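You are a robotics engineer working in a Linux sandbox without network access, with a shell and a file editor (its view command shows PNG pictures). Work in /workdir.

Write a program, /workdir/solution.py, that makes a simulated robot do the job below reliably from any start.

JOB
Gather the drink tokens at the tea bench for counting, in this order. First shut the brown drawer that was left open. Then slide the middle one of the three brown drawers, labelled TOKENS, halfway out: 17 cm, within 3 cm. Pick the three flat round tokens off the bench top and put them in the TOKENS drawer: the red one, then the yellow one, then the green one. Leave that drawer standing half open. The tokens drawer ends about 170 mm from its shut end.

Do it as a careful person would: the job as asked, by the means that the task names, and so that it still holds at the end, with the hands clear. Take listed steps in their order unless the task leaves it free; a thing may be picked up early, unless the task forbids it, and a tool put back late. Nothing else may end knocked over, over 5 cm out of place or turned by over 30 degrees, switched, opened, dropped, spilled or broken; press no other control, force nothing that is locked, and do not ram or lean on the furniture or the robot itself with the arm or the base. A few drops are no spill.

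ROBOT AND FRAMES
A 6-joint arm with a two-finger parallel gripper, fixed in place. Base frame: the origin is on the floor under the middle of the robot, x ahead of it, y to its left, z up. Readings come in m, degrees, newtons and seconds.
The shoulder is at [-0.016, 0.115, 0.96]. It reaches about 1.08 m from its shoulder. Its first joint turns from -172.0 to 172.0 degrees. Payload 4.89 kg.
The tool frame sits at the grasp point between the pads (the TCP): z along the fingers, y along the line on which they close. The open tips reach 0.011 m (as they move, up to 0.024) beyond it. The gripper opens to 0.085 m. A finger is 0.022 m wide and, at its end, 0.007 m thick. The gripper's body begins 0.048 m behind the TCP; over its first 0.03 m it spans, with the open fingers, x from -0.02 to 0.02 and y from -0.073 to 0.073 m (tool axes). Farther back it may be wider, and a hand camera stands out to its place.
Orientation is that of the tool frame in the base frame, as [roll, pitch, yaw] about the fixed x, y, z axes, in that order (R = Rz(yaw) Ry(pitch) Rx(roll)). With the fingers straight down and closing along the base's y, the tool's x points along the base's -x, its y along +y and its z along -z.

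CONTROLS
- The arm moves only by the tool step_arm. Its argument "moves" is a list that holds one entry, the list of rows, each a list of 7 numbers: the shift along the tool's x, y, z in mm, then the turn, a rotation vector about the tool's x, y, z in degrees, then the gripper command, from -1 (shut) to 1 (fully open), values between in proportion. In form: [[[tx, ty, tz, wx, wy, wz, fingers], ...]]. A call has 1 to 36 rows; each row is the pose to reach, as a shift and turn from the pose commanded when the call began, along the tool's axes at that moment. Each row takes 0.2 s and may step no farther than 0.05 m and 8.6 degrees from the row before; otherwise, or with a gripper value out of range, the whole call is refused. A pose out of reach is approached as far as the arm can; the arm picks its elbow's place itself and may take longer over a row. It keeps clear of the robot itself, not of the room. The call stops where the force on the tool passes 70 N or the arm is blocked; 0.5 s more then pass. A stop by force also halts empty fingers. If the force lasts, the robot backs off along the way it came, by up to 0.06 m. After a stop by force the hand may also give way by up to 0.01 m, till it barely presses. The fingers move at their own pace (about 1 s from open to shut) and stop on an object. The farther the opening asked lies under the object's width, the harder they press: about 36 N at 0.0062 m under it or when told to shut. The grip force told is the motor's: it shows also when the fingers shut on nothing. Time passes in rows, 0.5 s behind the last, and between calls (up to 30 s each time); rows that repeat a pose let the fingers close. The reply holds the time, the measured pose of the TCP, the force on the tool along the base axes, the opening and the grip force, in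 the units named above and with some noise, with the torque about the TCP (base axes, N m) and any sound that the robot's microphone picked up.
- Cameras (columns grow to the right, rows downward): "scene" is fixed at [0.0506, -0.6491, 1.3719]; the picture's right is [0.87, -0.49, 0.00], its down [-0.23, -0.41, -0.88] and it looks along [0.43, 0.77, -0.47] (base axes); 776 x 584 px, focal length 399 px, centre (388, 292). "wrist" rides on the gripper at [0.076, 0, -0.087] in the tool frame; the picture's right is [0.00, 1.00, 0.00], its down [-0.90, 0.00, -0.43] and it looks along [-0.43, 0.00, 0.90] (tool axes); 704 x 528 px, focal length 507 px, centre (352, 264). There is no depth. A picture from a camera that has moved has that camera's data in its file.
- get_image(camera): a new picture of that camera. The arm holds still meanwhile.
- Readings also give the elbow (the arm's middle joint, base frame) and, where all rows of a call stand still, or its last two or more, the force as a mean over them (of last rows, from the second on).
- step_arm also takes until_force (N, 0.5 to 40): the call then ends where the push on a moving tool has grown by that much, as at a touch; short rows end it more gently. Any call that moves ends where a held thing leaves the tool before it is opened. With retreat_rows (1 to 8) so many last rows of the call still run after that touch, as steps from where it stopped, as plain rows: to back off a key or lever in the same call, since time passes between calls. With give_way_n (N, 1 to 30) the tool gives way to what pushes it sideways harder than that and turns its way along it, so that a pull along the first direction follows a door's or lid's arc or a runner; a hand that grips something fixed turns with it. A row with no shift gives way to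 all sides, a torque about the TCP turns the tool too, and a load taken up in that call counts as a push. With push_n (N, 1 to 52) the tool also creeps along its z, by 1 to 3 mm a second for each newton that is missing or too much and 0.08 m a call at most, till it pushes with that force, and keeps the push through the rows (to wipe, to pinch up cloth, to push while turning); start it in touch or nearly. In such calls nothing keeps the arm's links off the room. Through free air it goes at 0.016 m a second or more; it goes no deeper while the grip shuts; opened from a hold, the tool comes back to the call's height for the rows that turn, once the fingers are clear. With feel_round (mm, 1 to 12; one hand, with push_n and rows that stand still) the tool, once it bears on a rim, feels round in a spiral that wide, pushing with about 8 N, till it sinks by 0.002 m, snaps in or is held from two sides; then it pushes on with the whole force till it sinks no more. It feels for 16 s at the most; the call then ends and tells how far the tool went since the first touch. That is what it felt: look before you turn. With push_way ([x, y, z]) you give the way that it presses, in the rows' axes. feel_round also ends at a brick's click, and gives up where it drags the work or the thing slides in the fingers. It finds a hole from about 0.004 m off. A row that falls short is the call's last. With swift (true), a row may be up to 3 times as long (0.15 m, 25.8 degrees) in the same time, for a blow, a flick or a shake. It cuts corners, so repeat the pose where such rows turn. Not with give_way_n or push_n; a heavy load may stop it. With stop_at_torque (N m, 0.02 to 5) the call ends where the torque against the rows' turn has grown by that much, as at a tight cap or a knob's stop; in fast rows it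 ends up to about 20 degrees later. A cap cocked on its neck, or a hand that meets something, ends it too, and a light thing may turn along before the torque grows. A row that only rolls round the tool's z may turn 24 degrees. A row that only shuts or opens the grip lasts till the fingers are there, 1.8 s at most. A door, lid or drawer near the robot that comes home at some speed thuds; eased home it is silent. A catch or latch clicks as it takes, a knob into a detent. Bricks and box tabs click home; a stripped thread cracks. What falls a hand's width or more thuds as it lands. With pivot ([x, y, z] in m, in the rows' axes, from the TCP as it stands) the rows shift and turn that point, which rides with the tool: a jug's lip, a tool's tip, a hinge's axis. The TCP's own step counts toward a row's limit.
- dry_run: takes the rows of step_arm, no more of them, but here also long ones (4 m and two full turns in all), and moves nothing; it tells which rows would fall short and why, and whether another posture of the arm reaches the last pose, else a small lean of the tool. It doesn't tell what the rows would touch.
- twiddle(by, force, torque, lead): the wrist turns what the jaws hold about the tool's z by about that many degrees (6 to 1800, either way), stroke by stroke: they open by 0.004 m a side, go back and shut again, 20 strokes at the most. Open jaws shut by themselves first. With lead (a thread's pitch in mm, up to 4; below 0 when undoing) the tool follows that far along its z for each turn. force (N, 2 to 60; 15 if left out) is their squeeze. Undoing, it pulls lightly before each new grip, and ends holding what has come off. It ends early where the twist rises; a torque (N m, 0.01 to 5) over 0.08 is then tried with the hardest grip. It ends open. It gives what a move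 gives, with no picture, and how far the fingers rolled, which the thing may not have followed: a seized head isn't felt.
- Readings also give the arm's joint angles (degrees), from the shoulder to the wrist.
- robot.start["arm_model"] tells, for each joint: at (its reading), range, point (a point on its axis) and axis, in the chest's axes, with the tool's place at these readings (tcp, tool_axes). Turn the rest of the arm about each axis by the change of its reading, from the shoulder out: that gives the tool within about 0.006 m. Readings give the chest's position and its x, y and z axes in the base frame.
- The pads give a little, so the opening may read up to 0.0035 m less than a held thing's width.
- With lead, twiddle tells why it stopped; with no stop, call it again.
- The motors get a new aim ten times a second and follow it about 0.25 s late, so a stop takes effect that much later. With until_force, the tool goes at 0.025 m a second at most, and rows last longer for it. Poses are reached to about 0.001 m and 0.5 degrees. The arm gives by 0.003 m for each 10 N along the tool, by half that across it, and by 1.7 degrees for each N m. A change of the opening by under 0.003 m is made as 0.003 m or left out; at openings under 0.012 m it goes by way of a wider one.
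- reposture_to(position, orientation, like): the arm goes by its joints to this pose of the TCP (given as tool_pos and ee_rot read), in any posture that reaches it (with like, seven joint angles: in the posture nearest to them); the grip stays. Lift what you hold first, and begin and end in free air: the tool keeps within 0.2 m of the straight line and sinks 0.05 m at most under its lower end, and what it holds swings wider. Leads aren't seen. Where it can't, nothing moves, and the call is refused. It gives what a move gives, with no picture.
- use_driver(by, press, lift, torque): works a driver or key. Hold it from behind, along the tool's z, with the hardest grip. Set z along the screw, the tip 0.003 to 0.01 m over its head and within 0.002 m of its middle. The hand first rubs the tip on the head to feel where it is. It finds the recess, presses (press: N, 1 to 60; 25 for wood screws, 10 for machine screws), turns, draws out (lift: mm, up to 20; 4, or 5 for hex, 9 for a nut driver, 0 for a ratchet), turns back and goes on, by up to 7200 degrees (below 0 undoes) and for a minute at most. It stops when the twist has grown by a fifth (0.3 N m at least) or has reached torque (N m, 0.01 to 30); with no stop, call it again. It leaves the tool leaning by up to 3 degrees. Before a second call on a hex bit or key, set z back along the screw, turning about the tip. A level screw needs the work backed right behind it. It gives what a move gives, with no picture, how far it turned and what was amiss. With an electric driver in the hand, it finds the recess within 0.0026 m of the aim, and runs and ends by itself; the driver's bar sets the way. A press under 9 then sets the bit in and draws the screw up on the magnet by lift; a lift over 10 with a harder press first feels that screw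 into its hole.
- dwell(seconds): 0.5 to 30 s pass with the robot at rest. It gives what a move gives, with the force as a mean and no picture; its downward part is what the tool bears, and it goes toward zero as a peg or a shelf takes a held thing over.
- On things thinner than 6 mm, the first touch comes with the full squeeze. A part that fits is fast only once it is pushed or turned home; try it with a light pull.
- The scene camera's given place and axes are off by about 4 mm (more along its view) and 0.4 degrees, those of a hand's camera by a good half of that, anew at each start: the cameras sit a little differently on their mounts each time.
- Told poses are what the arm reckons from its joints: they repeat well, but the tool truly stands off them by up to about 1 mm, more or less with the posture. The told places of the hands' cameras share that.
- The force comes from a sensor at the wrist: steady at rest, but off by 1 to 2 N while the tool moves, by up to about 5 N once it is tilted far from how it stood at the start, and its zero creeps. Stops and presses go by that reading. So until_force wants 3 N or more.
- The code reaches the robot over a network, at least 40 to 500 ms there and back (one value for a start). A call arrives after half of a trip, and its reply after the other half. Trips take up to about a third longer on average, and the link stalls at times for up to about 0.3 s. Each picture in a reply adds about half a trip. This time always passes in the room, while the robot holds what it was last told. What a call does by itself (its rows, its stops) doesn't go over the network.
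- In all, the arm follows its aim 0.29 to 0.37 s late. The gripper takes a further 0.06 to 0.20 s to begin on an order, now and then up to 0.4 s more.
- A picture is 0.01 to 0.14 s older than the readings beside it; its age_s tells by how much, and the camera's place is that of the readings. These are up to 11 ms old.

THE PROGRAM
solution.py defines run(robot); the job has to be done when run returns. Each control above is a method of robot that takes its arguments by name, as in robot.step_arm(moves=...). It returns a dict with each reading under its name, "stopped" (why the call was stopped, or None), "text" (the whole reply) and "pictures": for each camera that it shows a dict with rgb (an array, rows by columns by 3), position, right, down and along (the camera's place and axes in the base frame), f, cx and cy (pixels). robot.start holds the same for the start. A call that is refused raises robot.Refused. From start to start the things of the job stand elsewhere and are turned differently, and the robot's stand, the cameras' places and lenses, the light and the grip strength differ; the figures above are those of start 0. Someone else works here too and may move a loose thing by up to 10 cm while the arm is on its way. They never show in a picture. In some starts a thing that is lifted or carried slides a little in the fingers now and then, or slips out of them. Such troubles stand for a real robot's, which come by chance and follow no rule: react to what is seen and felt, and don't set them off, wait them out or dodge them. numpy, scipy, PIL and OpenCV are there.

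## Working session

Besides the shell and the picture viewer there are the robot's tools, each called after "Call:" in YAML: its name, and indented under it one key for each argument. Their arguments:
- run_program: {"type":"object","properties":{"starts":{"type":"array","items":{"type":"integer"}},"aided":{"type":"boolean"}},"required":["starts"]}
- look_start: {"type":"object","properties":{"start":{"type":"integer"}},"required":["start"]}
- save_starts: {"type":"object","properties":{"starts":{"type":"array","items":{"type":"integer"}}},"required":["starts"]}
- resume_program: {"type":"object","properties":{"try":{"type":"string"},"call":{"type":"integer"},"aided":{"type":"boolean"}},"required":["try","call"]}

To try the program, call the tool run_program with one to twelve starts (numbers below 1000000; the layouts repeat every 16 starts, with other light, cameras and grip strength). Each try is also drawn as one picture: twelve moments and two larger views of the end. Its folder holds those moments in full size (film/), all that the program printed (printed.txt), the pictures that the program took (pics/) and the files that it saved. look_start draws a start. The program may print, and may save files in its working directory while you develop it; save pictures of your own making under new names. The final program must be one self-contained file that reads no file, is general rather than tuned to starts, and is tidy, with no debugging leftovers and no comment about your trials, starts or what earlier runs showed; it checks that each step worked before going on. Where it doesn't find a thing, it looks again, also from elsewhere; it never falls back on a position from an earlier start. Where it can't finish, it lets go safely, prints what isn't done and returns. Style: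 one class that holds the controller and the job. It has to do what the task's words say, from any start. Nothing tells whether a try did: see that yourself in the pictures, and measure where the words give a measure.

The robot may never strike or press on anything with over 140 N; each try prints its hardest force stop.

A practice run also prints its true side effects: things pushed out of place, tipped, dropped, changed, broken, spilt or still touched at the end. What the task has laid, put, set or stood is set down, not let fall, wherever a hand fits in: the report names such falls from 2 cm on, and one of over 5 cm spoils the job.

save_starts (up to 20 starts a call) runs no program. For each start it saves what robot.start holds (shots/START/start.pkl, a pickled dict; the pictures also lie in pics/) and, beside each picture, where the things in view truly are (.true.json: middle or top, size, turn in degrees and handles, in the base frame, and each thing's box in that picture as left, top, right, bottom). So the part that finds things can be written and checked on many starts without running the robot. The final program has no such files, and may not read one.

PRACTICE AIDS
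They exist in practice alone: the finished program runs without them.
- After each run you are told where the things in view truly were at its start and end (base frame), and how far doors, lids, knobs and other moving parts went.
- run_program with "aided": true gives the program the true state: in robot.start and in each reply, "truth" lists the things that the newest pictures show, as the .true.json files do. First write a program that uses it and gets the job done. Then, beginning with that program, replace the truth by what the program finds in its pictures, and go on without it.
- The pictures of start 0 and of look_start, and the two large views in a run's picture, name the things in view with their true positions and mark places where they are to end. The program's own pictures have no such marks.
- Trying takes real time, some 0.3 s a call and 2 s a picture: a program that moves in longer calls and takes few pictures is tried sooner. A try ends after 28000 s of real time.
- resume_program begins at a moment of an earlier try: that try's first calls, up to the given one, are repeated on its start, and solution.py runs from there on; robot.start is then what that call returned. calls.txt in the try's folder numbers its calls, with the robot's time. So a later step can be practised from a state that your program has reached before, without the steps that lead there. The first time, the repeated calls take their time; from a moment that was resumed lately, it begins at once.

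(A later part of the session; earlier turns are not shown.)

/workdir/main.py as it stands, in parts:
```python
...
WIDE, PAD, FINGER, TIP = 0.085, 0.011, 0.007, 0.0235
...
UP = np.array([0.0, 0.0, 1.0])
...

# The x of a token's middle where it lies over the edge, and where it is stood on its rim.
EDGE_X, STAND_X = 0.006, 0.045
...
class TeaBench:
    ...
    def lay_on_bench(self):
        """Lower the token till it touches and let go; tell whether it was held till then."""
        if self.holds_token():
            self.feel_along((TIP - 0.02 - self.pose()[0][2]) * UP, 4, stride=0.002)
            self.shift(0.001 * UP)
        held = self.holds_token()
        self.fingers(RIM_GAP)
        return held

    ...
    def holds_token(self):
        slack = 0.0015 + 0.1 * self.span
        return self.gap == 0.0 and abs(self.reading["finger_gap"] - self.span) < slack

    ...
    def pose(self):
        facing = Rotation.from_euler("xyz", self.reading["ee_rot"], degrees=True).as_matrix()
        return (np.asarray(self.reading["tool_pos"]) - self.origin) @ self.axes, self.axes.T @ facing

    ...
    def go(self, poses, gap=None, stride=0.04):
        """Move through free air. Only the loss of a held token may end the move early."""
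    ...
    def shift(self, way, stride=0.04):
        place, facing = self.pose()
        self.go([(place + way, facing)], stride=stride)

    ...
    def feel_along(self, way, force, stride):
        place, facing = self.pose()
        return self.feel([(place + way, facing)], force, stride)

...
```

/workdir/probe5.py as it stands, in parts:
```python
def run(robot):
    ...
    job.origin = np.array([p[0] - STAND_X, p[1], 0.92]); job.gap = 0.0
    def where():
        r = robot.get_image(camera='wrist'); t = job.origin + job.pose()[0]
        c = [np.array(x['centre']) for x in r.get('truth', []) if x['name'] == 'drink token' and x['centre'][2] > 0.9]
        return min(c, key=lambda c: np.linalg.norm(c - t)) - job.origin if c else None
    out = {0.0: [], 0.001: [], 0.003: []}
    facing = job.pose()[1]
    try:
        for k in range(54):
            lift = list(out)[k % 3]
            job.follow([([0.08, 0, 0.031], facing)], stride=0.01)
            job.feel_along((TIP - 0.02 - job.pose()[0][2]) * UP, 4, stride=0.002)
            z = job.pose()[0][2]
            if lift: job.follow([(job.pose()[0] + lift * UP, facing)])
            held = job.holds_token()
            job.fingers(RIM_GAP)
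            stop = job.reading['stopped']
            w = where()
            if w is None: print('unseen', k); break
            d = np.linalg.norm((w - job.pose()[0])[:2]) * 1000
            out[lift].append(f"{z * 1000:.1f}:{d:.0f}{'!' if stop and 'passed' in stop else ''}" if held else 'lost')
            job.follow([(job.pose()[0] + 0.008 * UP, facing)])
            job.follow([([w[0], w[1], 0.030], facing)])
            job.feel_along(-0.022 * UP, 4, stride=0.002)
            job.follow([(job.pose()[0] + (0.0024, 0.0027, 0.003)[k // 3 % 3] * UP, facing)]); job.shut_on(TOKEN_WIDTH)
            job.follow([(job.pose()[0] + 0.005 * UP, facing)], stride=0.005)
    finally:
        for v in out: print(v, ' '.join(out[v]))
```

Call:
resume_program:
  try: "040_start77"
  call: 58
  aided: true

```text
start 77: the program ran to its end; ended at 786 s after 576 calls; force stops 0; side effects: tea token is still touched; picture: runs/042_start77/film.png
truly, at the start (base frame, m): spoons drawer middle [0.728, 0.271, 0.764], slid to 0.15 (shut 0.0, open 0.336); tokens drawer middle [0.878, -0.18, 0.764], slid to 0.0 (shut 0.0, open 0.336); drink token middle [0.817, 0.085, 0.922], turned 138.0 degrees; drink token middle [0.718, -0.126, 0.922], turned 140.0 degrees; drink token middle [0.79, -0.306, 0.922], turned 169.0 degrees
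truly, at the end (base frame, m): spoons drawer middle [0.878, 0.271, 0.764], slid to 0.0 (shut 0.0, open 0.336); tokens drawer middle [0.689, -0.18, 0.764], slid to 0.1886 (shut 0.0, open 0.336); drink token middle [0.77, -0.199, 0.927], turned -135.0 degrees; inside of the tokens drawer top [0.735, -0.18, 0.725], turned 0.0 degrees; drink token middle [0.718, -0.126, 0.922], turned 140.0 degrees; drink token middle [0.79, -0.306, 0.922], turned 169.0 degrees; drink token middle [0.718, -0.211, 0.727], turned 174.0 degrees; drink token middle [0.718, -0.166, 0.727], turned -119.0 degrees; drink token middle [0.717, -0.275, 0.727], turned -22.0 degrees; drink token middle [0.678, -0.213, 0.727], turned 139.0 degrees; drink token middle [0.679, -0.171, 0.727], turned -106.0 degrees; tea glass middle [1.01, -0.23, 0.966], turned 150.0 degrees; drink token middle [0.72, -0.099, 0.727], turned -118.0 degrees; drink token middle [0.675, -0.277, 0.727], turned -104.0 degrees; drink token middle [0.72, -0.321, 0.727], turned -145.0 degrees; drink token middle [0.676, -0.1, 0.727], turned 146.0 degrees
truly, parts that move: spoons drawer slides from 0 (shut) to 336 (open) mm: 150 at the start, -0 to 150 on the way, 0 at the end; tokens drawer slides from 0 (shut) to 336 (open) mm: 0 at the start, 0 to 188.6 on the way, 188.6 at the end; coffee cupboard door turns from 0 (shut) to 110 (open) degrees: 0 at the start, 0 to 0 on the way, 0 at the end; tea cupboard door turns from 0 (shut) to 110 (open) degrees: 0 at the start, 0 to 0 on the way, 0 at the end
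0.0 23.2:1 23.3:0 23.2:1 23.6:1 23.4:1 23.1:1 23.3:2 23.2:1 23.3:1 23.5:1 23.1:0 23.4:0 23.3:1 23.1:0 23.1:0 23.3:0 23.4:0 23.4:1
0.001 23.2:1 23.5:0 23.6:1 23.6:1 23.4:1 23.3:1 23.2:0 23.1:1 23.6:0 23.2:1 23.2:0 23.4:1 23.1:1 23.3:0 23.4:0 22.9:1 23.3:0 23.6:1
0.003 23.3:1 23.1:0 23.3:0 23.3:1 23.2:1 23.5:1 23.3:0 23.2:1 23.6:0 23.2:1 23.4:0 23.4:1 23.2:1 23.3:1 23.3:0 23.4:0 23.2:1 23.4:0
```

```bash
cd /workdir && cp main_025.py solution.py
```

```text
(no output)
```

```bash
cd /workdir && sed -i 's/(0.0024, 0.0027, 0.003)/(0.0042, 0.0046, 0.005)/; s/range(54)/range(45)/' probe5.py && sed '/^def run/,$d' main.py | cat - probe5.py > solution.py
```

```text
(no output)
```

Call:
resume_program:
  try: "040_start77"
  call: 58
  aided: true

```text
start 77: the program ran to its end; ended at 669 s after 480 calls; force stops 1, the hardest at 70 N; side effects: none; picture: runs/043_start77/film.png
truly, at the start (base frame, m): spoons drawer middle [0.728, 0.271, 0.764], slid to 0.15 (shut 0.0, open 0.336); tokens drawer middle [0.878, -0.18, 0.764], slid to 0.0 (shut 0.0, open 0.336); drink token middle [0.817, 0.085, 0.922], turned 138.0 degrees; drink token middle [0.718, -0.126, 0.922], turned 140.0 degrees; drink token middle [0.79, -0.306, 0.922], turned 169.0 degrees
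truly, at the end (base frame, m): spoons drawer middle [0.878, 0.271, 0.764], slid to 0.0 (shut 0.0, open 0.336); tokens drawer middle [0.689, -0.18, 0.764], slid to 0.1886 (shut 0.0, open 0.336); drink token middle [0.765, -0.2, 0.922], turned -135.0 degrees; inside of the tokens drawer top [0.735, -0.18, 0.725], turned 0.0 degrees; drink token middle [0.718, -0.126, 0.922], turned 140.0 degrees; drink token middle [0.79, -0.306, 0.922], turned 169.0 degrees; drink token middle [0.718, -0.211, 0.727], turned 174.0 degrees; drink token middle [0.718, -0.166, 0.727], turned -119.0 degrees; drink token middle [0.717, -0.275, 0.727], turned -22.0 degrees; drink token middle [0.678, -0.213, 0.727], turned 139.0 degrees; tea glass middle [1.01, -0.23, 0.966], turned 150.0 degrees; drink token middle [0.679, -0.171, 0.727], turned -106.0 degrees; drink token middle [0.72, -0.099, 0.727], turned -118.0 degrees; drink token middle [0.675, -0.277, 0.727], turned -104.0 degrees; drink token middle [0.72, -0.321, 0.727], turned -145.0 degrees; drink token middle [0.676, -0.1, 0.727], turned 146.0 degrees
truly, parts that move: spoons drawer slides from 0 (shut) to 336 (open) mm: 150 at the start, 0 to 150 on the way, 0 at the end; tokens drawer slides from 0 (shut) to 336 (open) mm: 0 at the start, 0 to 188.6 on the way, 188.6 at the end
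0.0 23.2:1 24.4:1 24.9:1 lost 24.5:0 25.2:0 lost 24.6:0 25.0:1 lost 24.6:0 24.8:1 lost 24.7:1 24.1:1
0.001 24.3:0 24.9:0 lost 24.4:0 24.9:1 lost 24.7:0 25.0:1 lost 24.5:0 24.8:1 lost 24.5:1 24.6:1 lost
0.003 24.8:1 24.6:0 25.4:0 24.3:0 25.0:1 lost 24.5:0 25.1:0 lost 24.4:0 24.6:0 lost 24.4:1 24.8:1 25.0:1
```

```bash
cd /workdir && cp main_025.py solution.py
```

```text
(no output)
```

```bash
cd /workdir && python3 - <<'E'
s = open('main.py').read()
old = '''        """Lower the token till it touches and let go; tell whether it was held till then."""
        if self.holds_token():
            self.feel_along((TIP - 0.02 - self.pose()[0][2]) * UP, 4, stride=0.002)
            self.shift(0.001 * UP)
'''
new = '''        """Lower the token till it touches, ease off and let go; tell whether it was held till then."""
        if self.holds_token():
            self.feel_along((TIP - 0.02 - self.pose()[0][2]) * UP, 4, stride=0.002)
            self.shift(0.003 * UP)
'''
assert old in s
s = s.replace(old, new)
old = "# The x of a token's middle where it lies over the edge, and where it is stood on its rim."
assert old in s
s = s.replace(old, "# The x of a token's middle where it lies over the edge, and where the fingers may let it go.")
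open('main.py', 'w').write(s)
E
cp main.py solution.py; python3 -m pyflakes solution.py 2>/dev/null; python3 -c "import ast;ast.parse(open('/workdir/solution.py').read())"; grep -n "lay_over_edge" solution.py
```

```text
(no output)
```

Call:
run_program:
  starts: [88,89,90,91,92,93,94,95,96,97,98,99]

```text
start 88: the program ran to its end; ended at 289 s after 163 calls; force stops 0; side effects: none; picture: runs/044_start88/film.png
truly, at the start (base frame, m): spoons drawer middle [0.728, 0.221, 0.764], slid to 0.15 (shut 0.0, open 0.336); tokens drawer middle [0.878, -0.23, 0.764], slid to 0.0 (shut 0.0, open 0.336); drink token middle [0.782, -0.089, 0.922], turned 46.0 degrees; drink token middle [0.787, -0.182, 0.922], turned 130.0 degrees; drink token middle [0.832, -0.418, 0.922], turned 88.0 degrees
truly, at the end (base frame, m): spoons drawer middle [0.878, 0.221, 0.764], slid to 0.0 (shut 0.0, open 0.336); tokens drawer middle [0.69, -0.23, 0.764], slid to 0.188 (shut 0.0, open 0.336); drink token middle [0.6, -0.137, 0.727], turned 125.0 degrees; inside of the tokens drawer top [0.735, -0.23, 0.725], turned 0.0 degrees; drink token middle [0.605, -0.189, 0.727], turned 179.0 degrees; drink token middle [0.604, -0.303, 0.727], turned 180.0 degrees; drink token middle [0.634, -0.221, 0.727], turned 1.0 degrees; drink token middle [0.633, -0.26, 0.727], turned -102.0 degrees; drink token middle [0.679, -0.221, 0.727], turned -106.0 degrees; drink token middle [0.679, -0.263, 0.727], turned 139.0 degrees; drink token middle [0.637, -0.154, 0.727], turned -178.0 degrees; drink token middle [0.634, -0.328, 0.727], turned -54.0 degrees; drink token middle [0.677, -0.15, 0.727], turned 146.0 degrees; drink token middle [0.719, -0.216, 0.727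], turned -119.0 degrees; drink token middle [0.719, -0.261, 0.727], turned 174.0 degrees; drink token middle [0.676, -0.327, 0.727], turned -104.0 degrees
truly, parts that move: spoons drawer slides from 0 (shut) to 336 (open) mm: 150 at the start, -0 to 150 on the way, 0 at the end; tokens drawer slides from 0 (shut) to 336 (open) mm: 0 at the start, 0 to 188.2 on the way, 188 at the end; coffee cupboard door turns from 0 (shut) to 110 (open) degrees: 0 at the start, 0 to 0 on the way, 0 at the end; tea cupboard door turns from 0 (shut) to 110 (open) degrees: 0 at the start, 0 to 0 on the way, 0 at the end; matches drawer slides from 0 (shut) to 336 (open) mm: 0 at the start, 0 to 0 on the way, 0 at the end
Done. The TOKENS drawer stands 188 mm open.

start 89: the program ran to its end; ended at 305 s after 163 calls; force stops 0; side effects: none; picture: runs/044_start89/film.png
truly, at the start (base frame, m): spoons drawer middle [0.778, 0.271, 0.764], slid to 0.15 (shut 0.0, open 0.336); tokens drawer middle [0.928, -0.18, 0.764], slid to 0.0 (shut 0.0, open 0.336); drink token middle [0.792, -0.014, 0.922], turned 148.0 degrees; drink token middle [0.896, -0.159, 0.922], turned -30.0 degrees; drink token middle [0.826, -0.341, 0.922], turned -180.0 degrees
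truly, at the end (base frame, m): spoons drawer middle [0.928, 0.271, 0.764], slid to 0.0 (shut 0.0, open 0.336); tokens drawer middle [0.74, -0.18, 0.764], slid to 0.1882 (shut 0.0, open 0.336); drink token middle [0.653, -0.148, 0.727], turned -144.0 degrees; inside of the tokens drawer top [0.785, -0.18, 0.725], turned 0.0 degrees; drink token middle [0.649, -0.099, 0.727], turned 68.0 degrees; drink token middle [0.657, -0.249, 0.727], turned -108.0 degrees; drink token middle [0.684, -0.171, 0.727], turned 1.0 degrees; drink token middle [0.682, -0.21, 0.727], turned -102.0 degrees; drink token middle [0.729, -0.171, 0.727], turned -106.0 degrees; drink token middle [0.728, -0.213, 0.727], turned 139.0 degrees; drink token middle [0.687, -0.105, 0.727], turned -178.0 degrees; drink token middle [0.684, -0.278, 0.727], turned -54.0 degrees; drink token middle [0.726, -0.1, 0.727], turned 146.0 degrees; drink token middle [0.768, -0.166, 0.727], turned -119.0 degrees; drink token middle [0.769, -0.211, 0.727], turned 174.0 degrees; drink token middle [0.725, -0.277, 0.727], turned -104.0 degrees
truly, parts that move: spoons drawer slides from 0 (shut) to 336 (open) mm: 150 at the start, -0 to 151.2 on the way, 0 at the end; tokens drawer slides from 0 (shut) to 336 (open) mm: 0 at the start, 0 to 188.6 on the way, 188.2 at the end; coffee cupboard door turns from 0 (shut) to 110 (open) degrees: 0 at the start, 0 to 0 on the way, 0 at the end; tea cupboard door turns from 0 (shut) to 110 (open) degrees: 0 at the start, 0 to 0 on the way, 0 at the end; matches drawer slides from 0 (shut) to 336 (open) mm: 0 at the start, 0 to 0 on the way, 0 at the end
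Done. The TOKENS drawer stands 188 mm open.

start 90: the program ran to its end; ended at 313 s after 163 calls; force stops 0; side effects: none; picture: runs/044_start90/film.png
truly, at the start (base frame, m): spoons drawer middle [0.728, 0.271, 0.764], slid to 0.15 (shut 0.0, open 0.336); tokens drawer middle [0.878, -0.18, 0.764], slid to 0.0 (shut 0.0, open 0.336); drink token middle [0.781, -0.008, 0.922], turned 177.0 degrees; drink token middle [0.796, -0.142, 0.922], turned -104.0 degrees; drink token middle [0.821, -0.373, 0.922], turned 29.0 degrees
truly, at the end (base frame, m): spoons drawer middle [0.878, 0.271, 0.764], slid to 0.0 (shut 0.0, open 0.336); tokens drawer middle [0.691, -0.18, 0.764], slid to 0.1869 (shut 0.0, open 0.336); drink token middle [0.605, -0.076, 0.727], turned -143.0 degrees; inside of the tokens drawer top [0.737, -0.18, 0.725], turned 0.0 degrees; drink token middle [0.604, -0.137, 0.727], turned -54.0 degrees; drink token middle [0.604, -0.251, 0.727], turned 106.0 degrees; drink token middle [0.635, -0.171, 0.727], turned 1.0 degrees; drink token middle [0.634, -0.21, 0.727], turned -102.0 degrees; drink token middle [0.68, -0.171, 0.727], turned -106.0 degrees; drink token middle [0.68, -0.213, 0.727], turned 139.0 degrees; drink token middle [0.636, -0.102, 0.727], turned -178.0 degrees; drink token middle [0.634, -0.277, 0.727], turned -54.0 degrees; drink token middle [0.678, -0.1, 0.727], turned 146.0 degrees; drink token middle [0.72, -0.166, 0.727], turned -119.0 degrees; drink token middle [0.72, -0.211, 0.727], turned 174.0 degrees; drink token middle [0.677, -0.277, 0.727], turned -104.0 degrees
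truly, parts that move: spoons drawer slides from 0 (shut) to 336 (open) mm: 150 at the start, -0 to 150.2 on the way, 0 at the end; tokens drawer slides from 0 (shut) to 336 (open) mm: 0 at the start, 0 to 186.9 on the way, 186.9 at the end; coffee cupboard door turns from 0 (shut) to 110 (open) degrees: 0 at the start, 0 to 0 on the way, 0 at the end; tea cupboard door turns from 0 (shut) to 110 (open) degrees: 0 at the start, 0 to 0 on the way, 0 at the end; matches drawer slides from 0 (shut) to 336 (open) mm: 0 at the start, 0 to 0 on the way, 0 at the end
Done. The TOKENS drawer stands 187 mm open.

start 91: the program ran to its end; ended at 275 s after 164 calls; force stops 0; side effects: none; picture: runs/044_start91/film.png
truly, at the start (base frame, m): spoons drawer middle [0.778, 0.271, 0.764], slid to 0.15 (shut 0.0, open 0.336); tokens drawer middle [0.928, -0.18, 0.764], slid to 0.0 (shut 0.0, open 0.336); drink token middle [0.841, 0.016, 0.922], turned -25.0 degrees; drink token middle [0.84, -0.19, 0.922], turned -119.0 degrees; drink token middle [0.771, -0.349, 0.922], turned 107.0 degrees
truly, at the end (base frame, m): spoons drawer middle [0.928, 0.271, 0.764], slid to 0.0 (shut 0.0, open 0.336); tokens drawer middle [0.74, -0.18, 0.764], slid to 0.188 (shut 0.0, open 0.336); drink token middle [0.651, -0.086, 0.727], turned 36.0 degrees; inside of the tokens drawer top [0.785, -0.18, 0.725], turned 0.0 degrees; drink token middle [0.647, -0.15, 0.727], turned -18.0 degrees; drink token middle [0.652, -0.257, 0.727], turned -163.0 degrees; drink token middle [0.684, -0.171, 0.727], turned 1.0 degrees; drink token middle [0.683, -0.21, 0.727], turned -102.0 degrees; drink token middle [0.729, -0.171, 0.727], turned -106.0 degrees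; drink token middle [0.729, -0.213, 0.727], turned 139.0 degrees; drink token middle [0.687, -0.104, 0.727], turned -178.0 degrees; drink token middle [0.683, -0.277, 0.727], turned -54.0 degrees; drink token middle [0.727, -0.1, 0.727], turned 146.0 degrees; drink token middle [0.769, -0.166, 0.727], turned -119.0 degrees; drink token middle [0.769, -0.211, 0.727], turned 174.0 degrees; drink token middle [0.726, -0.277, 0.727], turned -104.0 degrees
truly, parts that move: spoons drawer slides from 0 (shut) to 336 (open) mm: 150 at the start, -0 to 150.4 on the way, 0 at the end; tokens drawer slides from 0 (shut) to 336 (open) mm: 0 at the start, 0 to 188.3 on the way, 188 at the end; coffee cupboard door turns from 0 (shut) to 110 (open) degrees: 0 at the start, 0 to 0 on the way, 0 at the end; tea cupboard door turns from 0 (shut) to 110 (open) degrees: 0 at the start, 0 to 0 on the way, 0 at the end; matches drawer slides from 0 (shut) to 336 (open) mm: 0 at the start, 0 to 0 on the way, 0 at the end
Done. The TOKENS drawer stands 188 mm open.

start 92: the program ran to its end; ended at 320 s after 207 calls; force stops 0; side effects: none; picture: runs/044_start92/film.png
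truly, at the start (base frame, m): spoons drawer middle [0.778, 0.221, 0.764], slid to 0.15 (shut 0.0, open 0.336); tokens drawer middle [0.928, -0.23, 0.764], slid to 0.0 (shut 0.0, open 0.336); drink token middle [0.838, -0.081, 0.922], turned -168.0 degrees; drink token middle [0.807, -0.234, 0.922], turned -176.0 degrees; drink token middle [0.786, -0.382, 0.922], turned -16.0 degrees
truly, at the end (base frame, m): spoons drawer middle [0.928, 0.221, 0.764], slid to 0.0 (shut 0.0, open 0.336); tokens drawer middle [0.741, -0.23, 0.764], slid to 0.1874 (shut 0.0, open 0.336); drink token middle [0.653, -0.129, 0.727], turned -111.0 degrees; inside of the tokens drawer top [0.786, -0.23, 0.725], turned 0.0 degrees; drink token middle [0.655, -0.2, 0.727], turned -86.0 degrees; drink token middle [0.651, -0.304, 0.727], turned -179.0 degrees; drink token middle [0.684, -0.221, 0.727], turned 1.0 degrees; drink token middle [0.683, -0.26, 0.727], turned -102.0 degrees; drink token middle [0.73, -0.221, 0.727], turned -106.0 degrees; drink token middle [0.729, -0.263, 0.727], turned 139.0 degrees; drink token middle [0.685, -0.152, 0.727], turned -178.0 degrees; drink token middle [0.684, -0.327, 0.727], turned -54.0 degrees; drink token middle [0.727, -0.15, 0.727], turned 146.0 degrees; drink token middle [0.769, -0.216, 0.727], turned -119.0 degrees; drink token middle [0.77, -0.261, 0.727], turned 174.0 degrees; drink token middle [0.726, -0.327, 0.727], turned -104.0 degrees
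truly, parts that move: spoons drawer slides from 0 (shut) to 336 (open) mm: 150 at the start, -0 to 150 on the way, 0 at the end; tokens drawer slides from 0 (shut) to 336 (open) mm: 0 at the start, 0 to 187.5 on the way, 187.4 at the end; coffee cupboard door turns from 0 (shut) to 110 (open) degrees: 0 at the start, 0 to 0 on the way, 0 at the end; tea cupboard door turns from 0 (shut) to 110 (open) degrees: 0 at the start, 0 to 0 on the way, 0 at the end; matches drawer slides from 0 (shut) to 336 (open) mm: 0 at the start, 0 to 0 on the way, 0 at the end
The green token was lost from the fingers; looking for it again.
Done. The TOKENS drawer stands 187 mm open.

start 93: the program ran to its end; ended at 306 s after 166 calls; force stops 0; side effects: none; picture: runs/044_start93/film.png
truly, at the start (base frame, m): spoons drawer middle [0.728, 0.271, 0.764], slid to 0.15 (shut 0.0, open 0.336); tokens drawer middle [0.878, -0.18, 0.764], slid to 0.0 (shut 0.0, open 0.336); drink token middle [0.817, 0.085, 0.922], turned 138.0 degrees; drink token middle [0.718, -0.126, 0.922], turned 139.0 degrees; drink token middle [0.79, -0.306, 0.922], turned 169.0 degrees; teaspoon middle [0.702, 0.289, 0.729], turned -1.0 degrees; teaspoon middle [0.702, 0.245, 0.729], turned -3.0 degrees; teaspoon middle [0.706, 0.333, 0.729], turned 0.0 degrees; teaspoon middle [0.703, 0.205, 0.729], turned -3.0 degrees; teaspoon middle [0.705, 0.373, 0.729], turned -2.0 degrees; teaspoon middle [0.706, 0.164, 0.729], turned 4.0 degrees; teaspoon middle [0.704, 0.416, 0.729], turned 5.0 degrees; teaspoon middle [0.705, 0.119, 0.729], turned -1.0 degrees
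truly, at the end (base frame, m): spoons drawer middle [0.878, 0.271, 0.764], slid to 0.0 (shut 0.0, open 0.336); tokens drawer middle [0.691, -0.18, 0.764], slid to 0.1868 (shut 0.0, open 0.336); drink token middle [0.603, -0.089, 0.727], turned -164.0 degrees; inside of the tokens drawer top [0.737, -0.18, 0.725], turned 0.0 degrees; drink token middle [0.604, -0.259, 0.727], turned -148.0 degrees; drink token middle [0.604, -0.145, 0.727], turned -126.0 degrees; drink token middle [0.637, -0.172, 0.727], turned 1.0 degrees; drink token middle [0.634, -0.21, 0.727], turned -102.0 degrees; drink token middle [0.68, -0.171, 0.727], turned -106.0 degrees; drink token middle [0.68, -0.213, 0.727], turned 139.0 degrees; drink token middle [0.64, -0.105, 0.727], turned -178.0 degrees; drink token middle [0.637, -0.279, 0.727], turned -54.0 degrees; drink token middle [0.678, -0.1, 0.727], turned 146.0 degrees; drink token middle [0.72, -0.166, 0.727], turned -119.0 degrees; drink token middle [0.72, -0.211, 0.727], turned 174.0 degrees; drink token middle [0.677, -0.277, 0.727], turned -104.0 degrees
truly, parts that move: spoons drawer slides from 0 (shut) to 336 (open) mm: 150 at the start, 0 to 151.1 on the way, 0 at the end; tokens drawer slides from 0 (shut) to 336 (open) mm: 0 at the start, 0 to 187 on the way, 186.8 at the end; coffee cupboard door turns from 0 (shut) to 110 (open) degrees: 0 at the start, 0 to 0 on the way, 0 at the end; tea cupboard door turns from 0 (shut) to 110 (open) degrees: 0 at the start, 0 to 0 on the way, 0 at the end; matches drawer slides from 0 (shut) to 336 (open) mm: 0 at the start, 0 to 0 on the way, 0 at the end
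Done. The TOKENS drawer stands 187 mm open.

start 94: the program ran to its end; ended at 295 s after 166 calls; force stops 0; side effects: none; picture: runs/044_start94/film.png
truly, at the start (base frame, m): spoons drawer middle [0.778, 0.271, 0.764], slid to 0.15 (shut 0.0, open 0.336); tokens drawer middle [0.928, -0.18, 0.764], slid to 0.0 (shut 0.0, open 0.336); drink token middle [0.835, 0.063, 0.922], turned 6.0 degrees; drink token middle [0.81, -0.123, 0.922], turned -64.0 degrees; drink token middle [0.786, -0.323, 0.922], turned 33.0 degrees
truly, at the end (base frame, m): spoons drawer middle [0.928, 0.271, 0.764], slid to 0.0 (shut 0.0, open 0.336); tokens drawer middle [0.741, -0.18, 0.764], slid to 0.1867 (shut 0.0, open 0.336); drink token middle [0.646, -0.085, 0.727], turned 81.0 degrees; inside of the tokens drawer top [0.787, -0.18, 0.725], turned 0.0 degrees; drink token middle [0.653, -0.144, 0.727], turned -3.0 degrees; drink token middle [0.651, -0.254, 0.727], turned 128.0 degrees; drink token middle [0.685, -0.171, 0.727], turned 1.0 degrees; drink token middle [0.684, -0.21, 0.727], turned -102.0 degrees; drink token middle [0.731, -0.171, 0.727], turned -106.0 degrees; drink token middle [0.73, -0.213, 0.727], turned 139.0 degrees; drink token middle [0.686, -0.102, 0.727], turned -178.0 degrees; drink token middle [0.684, -0.277, 0.727], turned -54.0 degrees; drink token middle [0.728, -0.1, 0.727], turned 146.0 degrees; drink token middle [0.77, -0.166, 0.727], turned -119.0 degrees; drink token middle [0.77, -0.211, 0.727], turned 174.0 degrees; drink token middle [0.727, -0.277, 0.727], turned -104.0 degrees
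truly, parts that move: spoons drawer slides from 0 (shut) to 336 (open) mm: 150 at the start, -0 to 150 on the way, 0 at the end; tokens drawer slides from 0 (shut) to 336 (open) mm: 0 at the start, 0 to 186.9 on the way, 186.7 at the end; coffee cupboard door turns from 0 (shut) to 110 (open) degrees: 0 at the start, 0 to 0 on the way, 0 at the end; tea cupboard door turns from 0 (shut) to 110 (open) degrees: 0 at the start, 0 to 0 on the way, 0 at the end; matches drawer slides from 0 (shut) to 336 (open) mm: 0 at the start, 0 to 0 on the way, 0 at the end
Done. The TOKENS drawer stands 187 mm open.

start 95: the program ran to its end; ended at 298 s after 167 calls; force stops 0; side effects: none; picture: runs/044_start95/film.png
truly, at the start (base frame, m): spoons drawer middle [0.778, 0.321, 0.764], slid to 0.15 (shut 0.0, open 0.336); tokens drawer middle [0.928, -0.13, 0.764], slid to 0.0 (shut 0.0, open 0.336); drink token middle [0.783, 0.103, 0.922], turned 86.0 degrees; drink token middle [0.768, -0.127, 0.922], turned -121.0 degrees; drink token middle [0.881, -0.25, 0.922], turned -94.0 degrees
truly, at the end (base frame, m): spoons drawer middle [0.928, 0.321, 0.764], slid to 0.0 (shut 0.0, open 0.336); tokens drawer middle [0.741, -0.13, 0.764], slid to 0.1875 (shut 0.0, open 0.336); drink token middle [0.653, -0.035, 0.727], turned 143.0 degrees; inside of the tokens drawer top [0.786, -0.13, 0.725], turned 0.0 degrees; drink token middle [0.652, -0.096, 0.727], turned -56.0 degrees; drink token middle [0.645, -0.206, 0.727], turned -4.0 degrees; drink token middle [0.684, -0.121, 0.727], turned 1.0 degrees; drink token middle [0.683, -0.16, 0.727], turned -102.0 degrees; drink token middle [0.73, -0.121, 0.727], turned -106.0 degrees;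 drink token middle [0.729, -0.163, 0.727], turned 139.0 degrees; drink token middle [0.687, -0.053, 0.727], turned -178.0 degrees; drink token middle [0.683, -0.227, 0.727], turned -54.0 degrees; drink token middle [0.727, -0.05, 0.727], turned 146.0 degrees; drink token middle [0.769, -0.116, 0.727], turned -119.0 degrees; drink token middle [0.77, -0.161, 0.727], turned 174.0 degrees; drink token middle [0.726, -0.227, 0.727], turned -104.0 degrees
truly, parts that move: spoons drawer slides from 0 (shut) to 336 (open) mm: 150 at the start, -0 to 150 on the way, 0 at the end; tokens drawer slides from 0 (shut) to 336 (open) mm: 0 at the start, 0 to 187.8 on the way, 187.5 at the end; coffee cupboard door turns from 0 (shut) to 110 (open) degrees: 0 at the start, 0 to 0 on the way, 0 at the end; tea cupboard door turns from 0 (shut) to 110 (open) degrees: 0 at the start, 0 to 0 on the way, 0 at the end; matches drawer slides from 0 (shut) to 336 (open) mm: 0 at the start, 0 to 0 on the way, 0 at the end
Done. The TOKENS drawer stands 187 mm open.

start 96: the program ran to its end; ended at 311 s after 163 calls; force stops 0; side effects: none; picture: runs/044_start96/film.png
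truly, at the start (base frame, m): spoons drawer middle [0.728, 0.321, 0.764], slid to 0.15 (shut 0.0, open 0.336); tokens drawer middle [0.878, -0.13, 0.764], slid to 0.0 (shut 0.0, open 0.336); drink token middle [0.728, 0.024, 0.922], turned -49.0 degrees; drink token middle [0.778, -0.129, 0.922], turned -89.0 degrees; drink token middle [0.831, -0.313, 0.922], turned -77.0 degrees
truly, at the end (base frame, m): spoons drawer middle [0.878, 0.321, 0.764], slid to -0.0 (shut 0.0, open 0.336); tokens drawer middle [0.69, -0.13, 0.764], slid to 0.1882 (shut 0.0, open 0.336); drink token middle [0.604, -0.035, 0.727], turned 20.0 degrees; inside of the tokens drawer top [0.735, -0.13, 0.725], turned 0.0 degrees; drink token middle [0.608, -0.089, 0.727], turned -36.0 degrees; drink token middle [0.606, -0.194, 0.727], turned -16.0 degrees; drink token middle [0.634, -0.121, 0.727], turned 1.0 degrees; drink token middle [0.632, -0.16, 0.727], turned -102.0 degrees; drink token middle [0.679, -0.121, 0.727], turned -106.0 degrees; drink token middle [0.678, -0.163, 0.727], turned 139.0 degrees; drink token middle [0.636, -0.054, 0.727], turned -178.0 degrees; drink token middle [0.633, -0.227, 0.727], turned -54.0 degrees; drink token middle [0.676, -0.05, 0.727], turned 146.0 degrees; drink token middle [0.718, -0.116, 0.727], turned -119.0 degrees; drink token middle [0.719, -0.161, 0.727], turned 174.0 degrees; drink token middle [0.675, -0.227, 0.727], turned -104.0 degrees
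truly, parts that move: spoons drawer slides from 0 (shut) to 336 (open) mm: 150 at the start, -0 to 150 on the way, -0 at the end; tokens drawer slides from 0 (shut) to 336 (open) mm: 0 at the start, 0 to 188.4 on the way, 188.2 at the end; coffee cupboard door turns from 0 (shut) to 110 (open) degrees: 0 at the start, 0 to 0 on the way, 0 at the end; tea cupboard door turns from 0 (shut) to 110 (open) degrees: 0 at the start, 0 to 0 on the way, 0 at the end; matches drawer slides from 0 (shut) to 336 (open) mm: 0 at the start, 0 to 0 on the way, 0 at the end
Done. The TOKENS drawer stands 188 mm open.

start 97: the program ran to its end; ended at 307 s after 163 calls; force stops 0; side effects: none; picture: runs/044_start97/film.png
truly, at the start (base frame, m): spoons drawer middle [0.678, 0.221, 0.764], slid to 0.15 (shut 0.0, open 0.336); tokens drawer middle [0.828, -0.23, 0.764], slid to 0.0 (shut 0.0, open 0.336); drink token middle [0.718, -0.044, 0.922], turned -25.0 degrees; drink token middle [0.778, -0.183, 0.922], turned -79.0 degrees; drink token middle [0.668, -0.385, 0.922], turned -122.0 degrees
truly, at the end (base frame, m): spoons drawer middle [0.828, 0.221, 0.764], slid to -0.0 (shut 0.0, open 0.336); tokens drawer middle [0.639, -0.23, 0.764], slid to 0.1888 (shut 0.0, open 0.336); drink token middle [0.552, -0.127, 0.727], turned 39.0 degrees; inside of the tokens drawer top [0.685, -0.23, 0.725], turned 0.0 degrees; drink token middle [0.547, -0.205, 0.727], turned 34.0 degrees; drink token middle [0.554, -0.296, 0.727], turned -36.0 degrees; drink token middle [0.583, -0.221, 0.727], turned 1.0 degrees; drink token middle [0.582, -0.26, 0.727], turned -102.0 degrees; drink token middle [0.628, -0.221, 0.727], turned -106.0 degrees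; drink token middle [0.628, -0.263, 0.727], turned 139.0 degrees; drink token middle [0.586, -0.154, 0.727], turned -178.0 degrees; drink token middle [0.583, -0.328, 0.727], turned -54.0 degrees; drink token middle [0.626, -0.15, 0.727], turned 146.0 degrees; drink token middle [0.668, -0.216, 0.727], turned -119.0 degrees; drink token middle [0.668, -0.261, 0.727], turned 174.0 degrees; drink token middle [0.625, -0.327, 0.727], turned -104.0 degrees
truly, parts that move: spoons drawer slides from 0 (shut) to 336 (open) mm: 150 at the start, -0 to 150 on the way, -0 at the end; tokens drawer slides from 0 (shut) to 336 (open) mm: 0 at the start, 0 to 188.8 on the way, 188.8 at the end; coffee cupboard door turns from 0 (shut) to 110 (open) degrees: 0 at the start, 0 to 0 on the way, 0 at the end; tea cupboard door turns from 0 (shut) to 110 (open) degrees: 0 at the start, 0 to 0 on the way, 0 at the end; matches drawer slides from 0 (shut) to 336 (open) mm: 0 at the start, 0 to 0 on the way, 0 at the end
Done. The TOKENS drawer stands 188 mm open.

start 98: the program ran to its end; ended at 265 s after 166 calls; force stops 0; side effects: none; picture: runs/044_start98/film.png
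truly, at the start (base frame, m): spoons drawer middle [0.678, 0.221, 0.764], slid to 0.15 (shut 0.0, open 0.336); tokens drawer middle [0.828, -0.23, 0.764], slid to 0.0 (shut 0.0, open 0.336); drink token middle [0.692, -0.014, 0.922], turned -121.0 degrees; drink token middle [0.725, -0.208, 0.922], turned 87.0 degrees; drink token middle [0.668, -0.367, 0.922], turned 96.0 degrees
truly, at the end (base frame, m): spoons drawer middle [0.828, 0.221, 0.764], slid to 0.0 (shut 0.0, open 0.336); tokens drawer middle [0.641, -0.23, 0.764], slid to 0.1874 (shut 0.0, open 0.336); drink token middle [0.559, -0.185, 0.727], turned -75.0 degrees; inside of the tokens drawer top [0.686, -0.23, 0.725], turned 0.0 degrees; drink token middle [0.555, -0.129, 0.727], turned 161.0 degrees; drink token middle [0.55, -0.302, 0.727], turned -163.0 degrees; drink token middle [0.584, -0.221, 0.727], turned 1.0 degrees; drink token middle [0.583, -0.26, 0.727], turned -102.0 degrees; drink token middle [0.63, -0.221, 0.727], turned -106.0 degrees; drink token middle [0.629, -0.263, 0.727], turned 139.0 degrees; drink token middle [0.586, -0.153, 0.727], turned -178.0 degrees; drink token middle [0.584, -0.327, 0.727], turned -54.0 degrees; drink token middle [0.627, -0.15, 0.727], turned 146.0 degrees; drink token middle [0.669, -0.216, 0.727], turned -119.0 degrees; drink token middle [0.67, -0.261, 0.727], turned 174.0 degrees; drink token middle [0.626, -0.327, 0.727], turned -104.0 degrees
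truly, parts that move: spoons drawer slides from 0 (shut) to 336 (open) mm: 150 at the start, -0 to 150 on the way, 0 at the end; tokens drawer slides from 0 (shut) to 336 (open) mm: 0 at the start, 0 to 187.5 on the way, 187.4 at the end; coffee cupboard door turns from 0 (shut) to 110 (open) degrees: 0 at the start, 0 to 0 on the way, 0 at the end; tea cupboard door turns from 0 (shut) to 110 (open) degrees: 0 at the start, 0 to 0 on the way, 0 at the end; matches drawer slides from 0 (shut) to 336 (open) mm: 0 at the start, 0 to 0 on the way, 0 at the end
Done. The TOKENS drawer stands 187 mm open.

start 99: the program ran to its end; ended at 308 s after 163 calls; force stops 0; side effects: none; picture: runs/044_start99/film.png
truly, at the start (base frame, m): spoons drawer middle [0.678, 0.271, 0.764], slid to 0.15 (shut 0.0, open 0.336); tokens drawer middle [0.828, -0.18, 0.764], slid to 0.0 (shut 0.0, open 0.336); drink token middle [0.677, 0.015, 0.922], turned 85.0 degrees; drink token middle [0.684, -0.163, 0.922], turned -175.0 degrees; drink token middle [0.756, -0.295, 0.922], turned -19.0 degrees; teaspoon middle [0.653, 0.205, 0.729], turned -3.0 degrees
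truly, at the end (base frame, m): spoons drawer middle [0.828, 0.271, 0.764], slid to 0.0001 (shut 0.0, open 0.336); tokens drawer middle [0.641, -0.18, 0.764], slid to 0.1869 (shut 0.0, open 0.336); drink token middle [0.554, -0.079, 0.727], turned 144.0 degrees; inside of the tokens drawer top [0.686, -0.18, 0.725], turned 0.0 degrees; drink token middle [0.555, -0.139, 0.727], turned -109.0 degrees; drink token middle [0.55, -0.253, 0.727], turned 73.0 degrees; drink token middle [0.585, -0.171, 0.727], turned 1.0 degrees; drink token middle [0.584, -0.21, 0.727], turned -102.0 degrees; drink token middle [0.63, -0.171, 0.727], turned -106.0 degrees; drink token middle [0.63, -0.213, 0.727], turned 139.0 degrees; drink token middle [0.588, -0.104, 0.727], turned -179.0 degrees; drink token middle [0.628, -0.1, 0.727], turned 146.0 degrees; drink token middle [0.585, -0.278, 0.727], turned -54.0 degrees; drink token middle [0.67, -0.166, 0.727], turned -119.0 degrees; drink token middle [0.67, -0.211, 0.727], turned 174.0 degrees; drink token middle [0.627, -0.277, 0.727], turned -104.0 degrees
truly, parts that move: spoons drawer slides from 0 (shut) to 336 (open) mm: 150 at the start, 0.1 to 150.7 on the way, 0.1 at the end; tokens drawer slides from 0 (shut) to 336 (open) mm: 0 at the start, 0 to 187.1 on the way, 186.9 at the end; coffee cupboard door turns from 0 (shut) to 110 (open) degrees: 0 at the start, 0 to 0 on the way, 0 at the end; tea cupboard door turns from 0 (shut) to 110 (open) degrees: 0 at the start, 0 to 0 on the way, 0 at the end; matches drawer slides from 0 (shut) to 336 (open) mm: 0 at the start, 0 to 0 on the way, 0 at the end
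Done. The TOKENS drawer stands 187 mm open.
```

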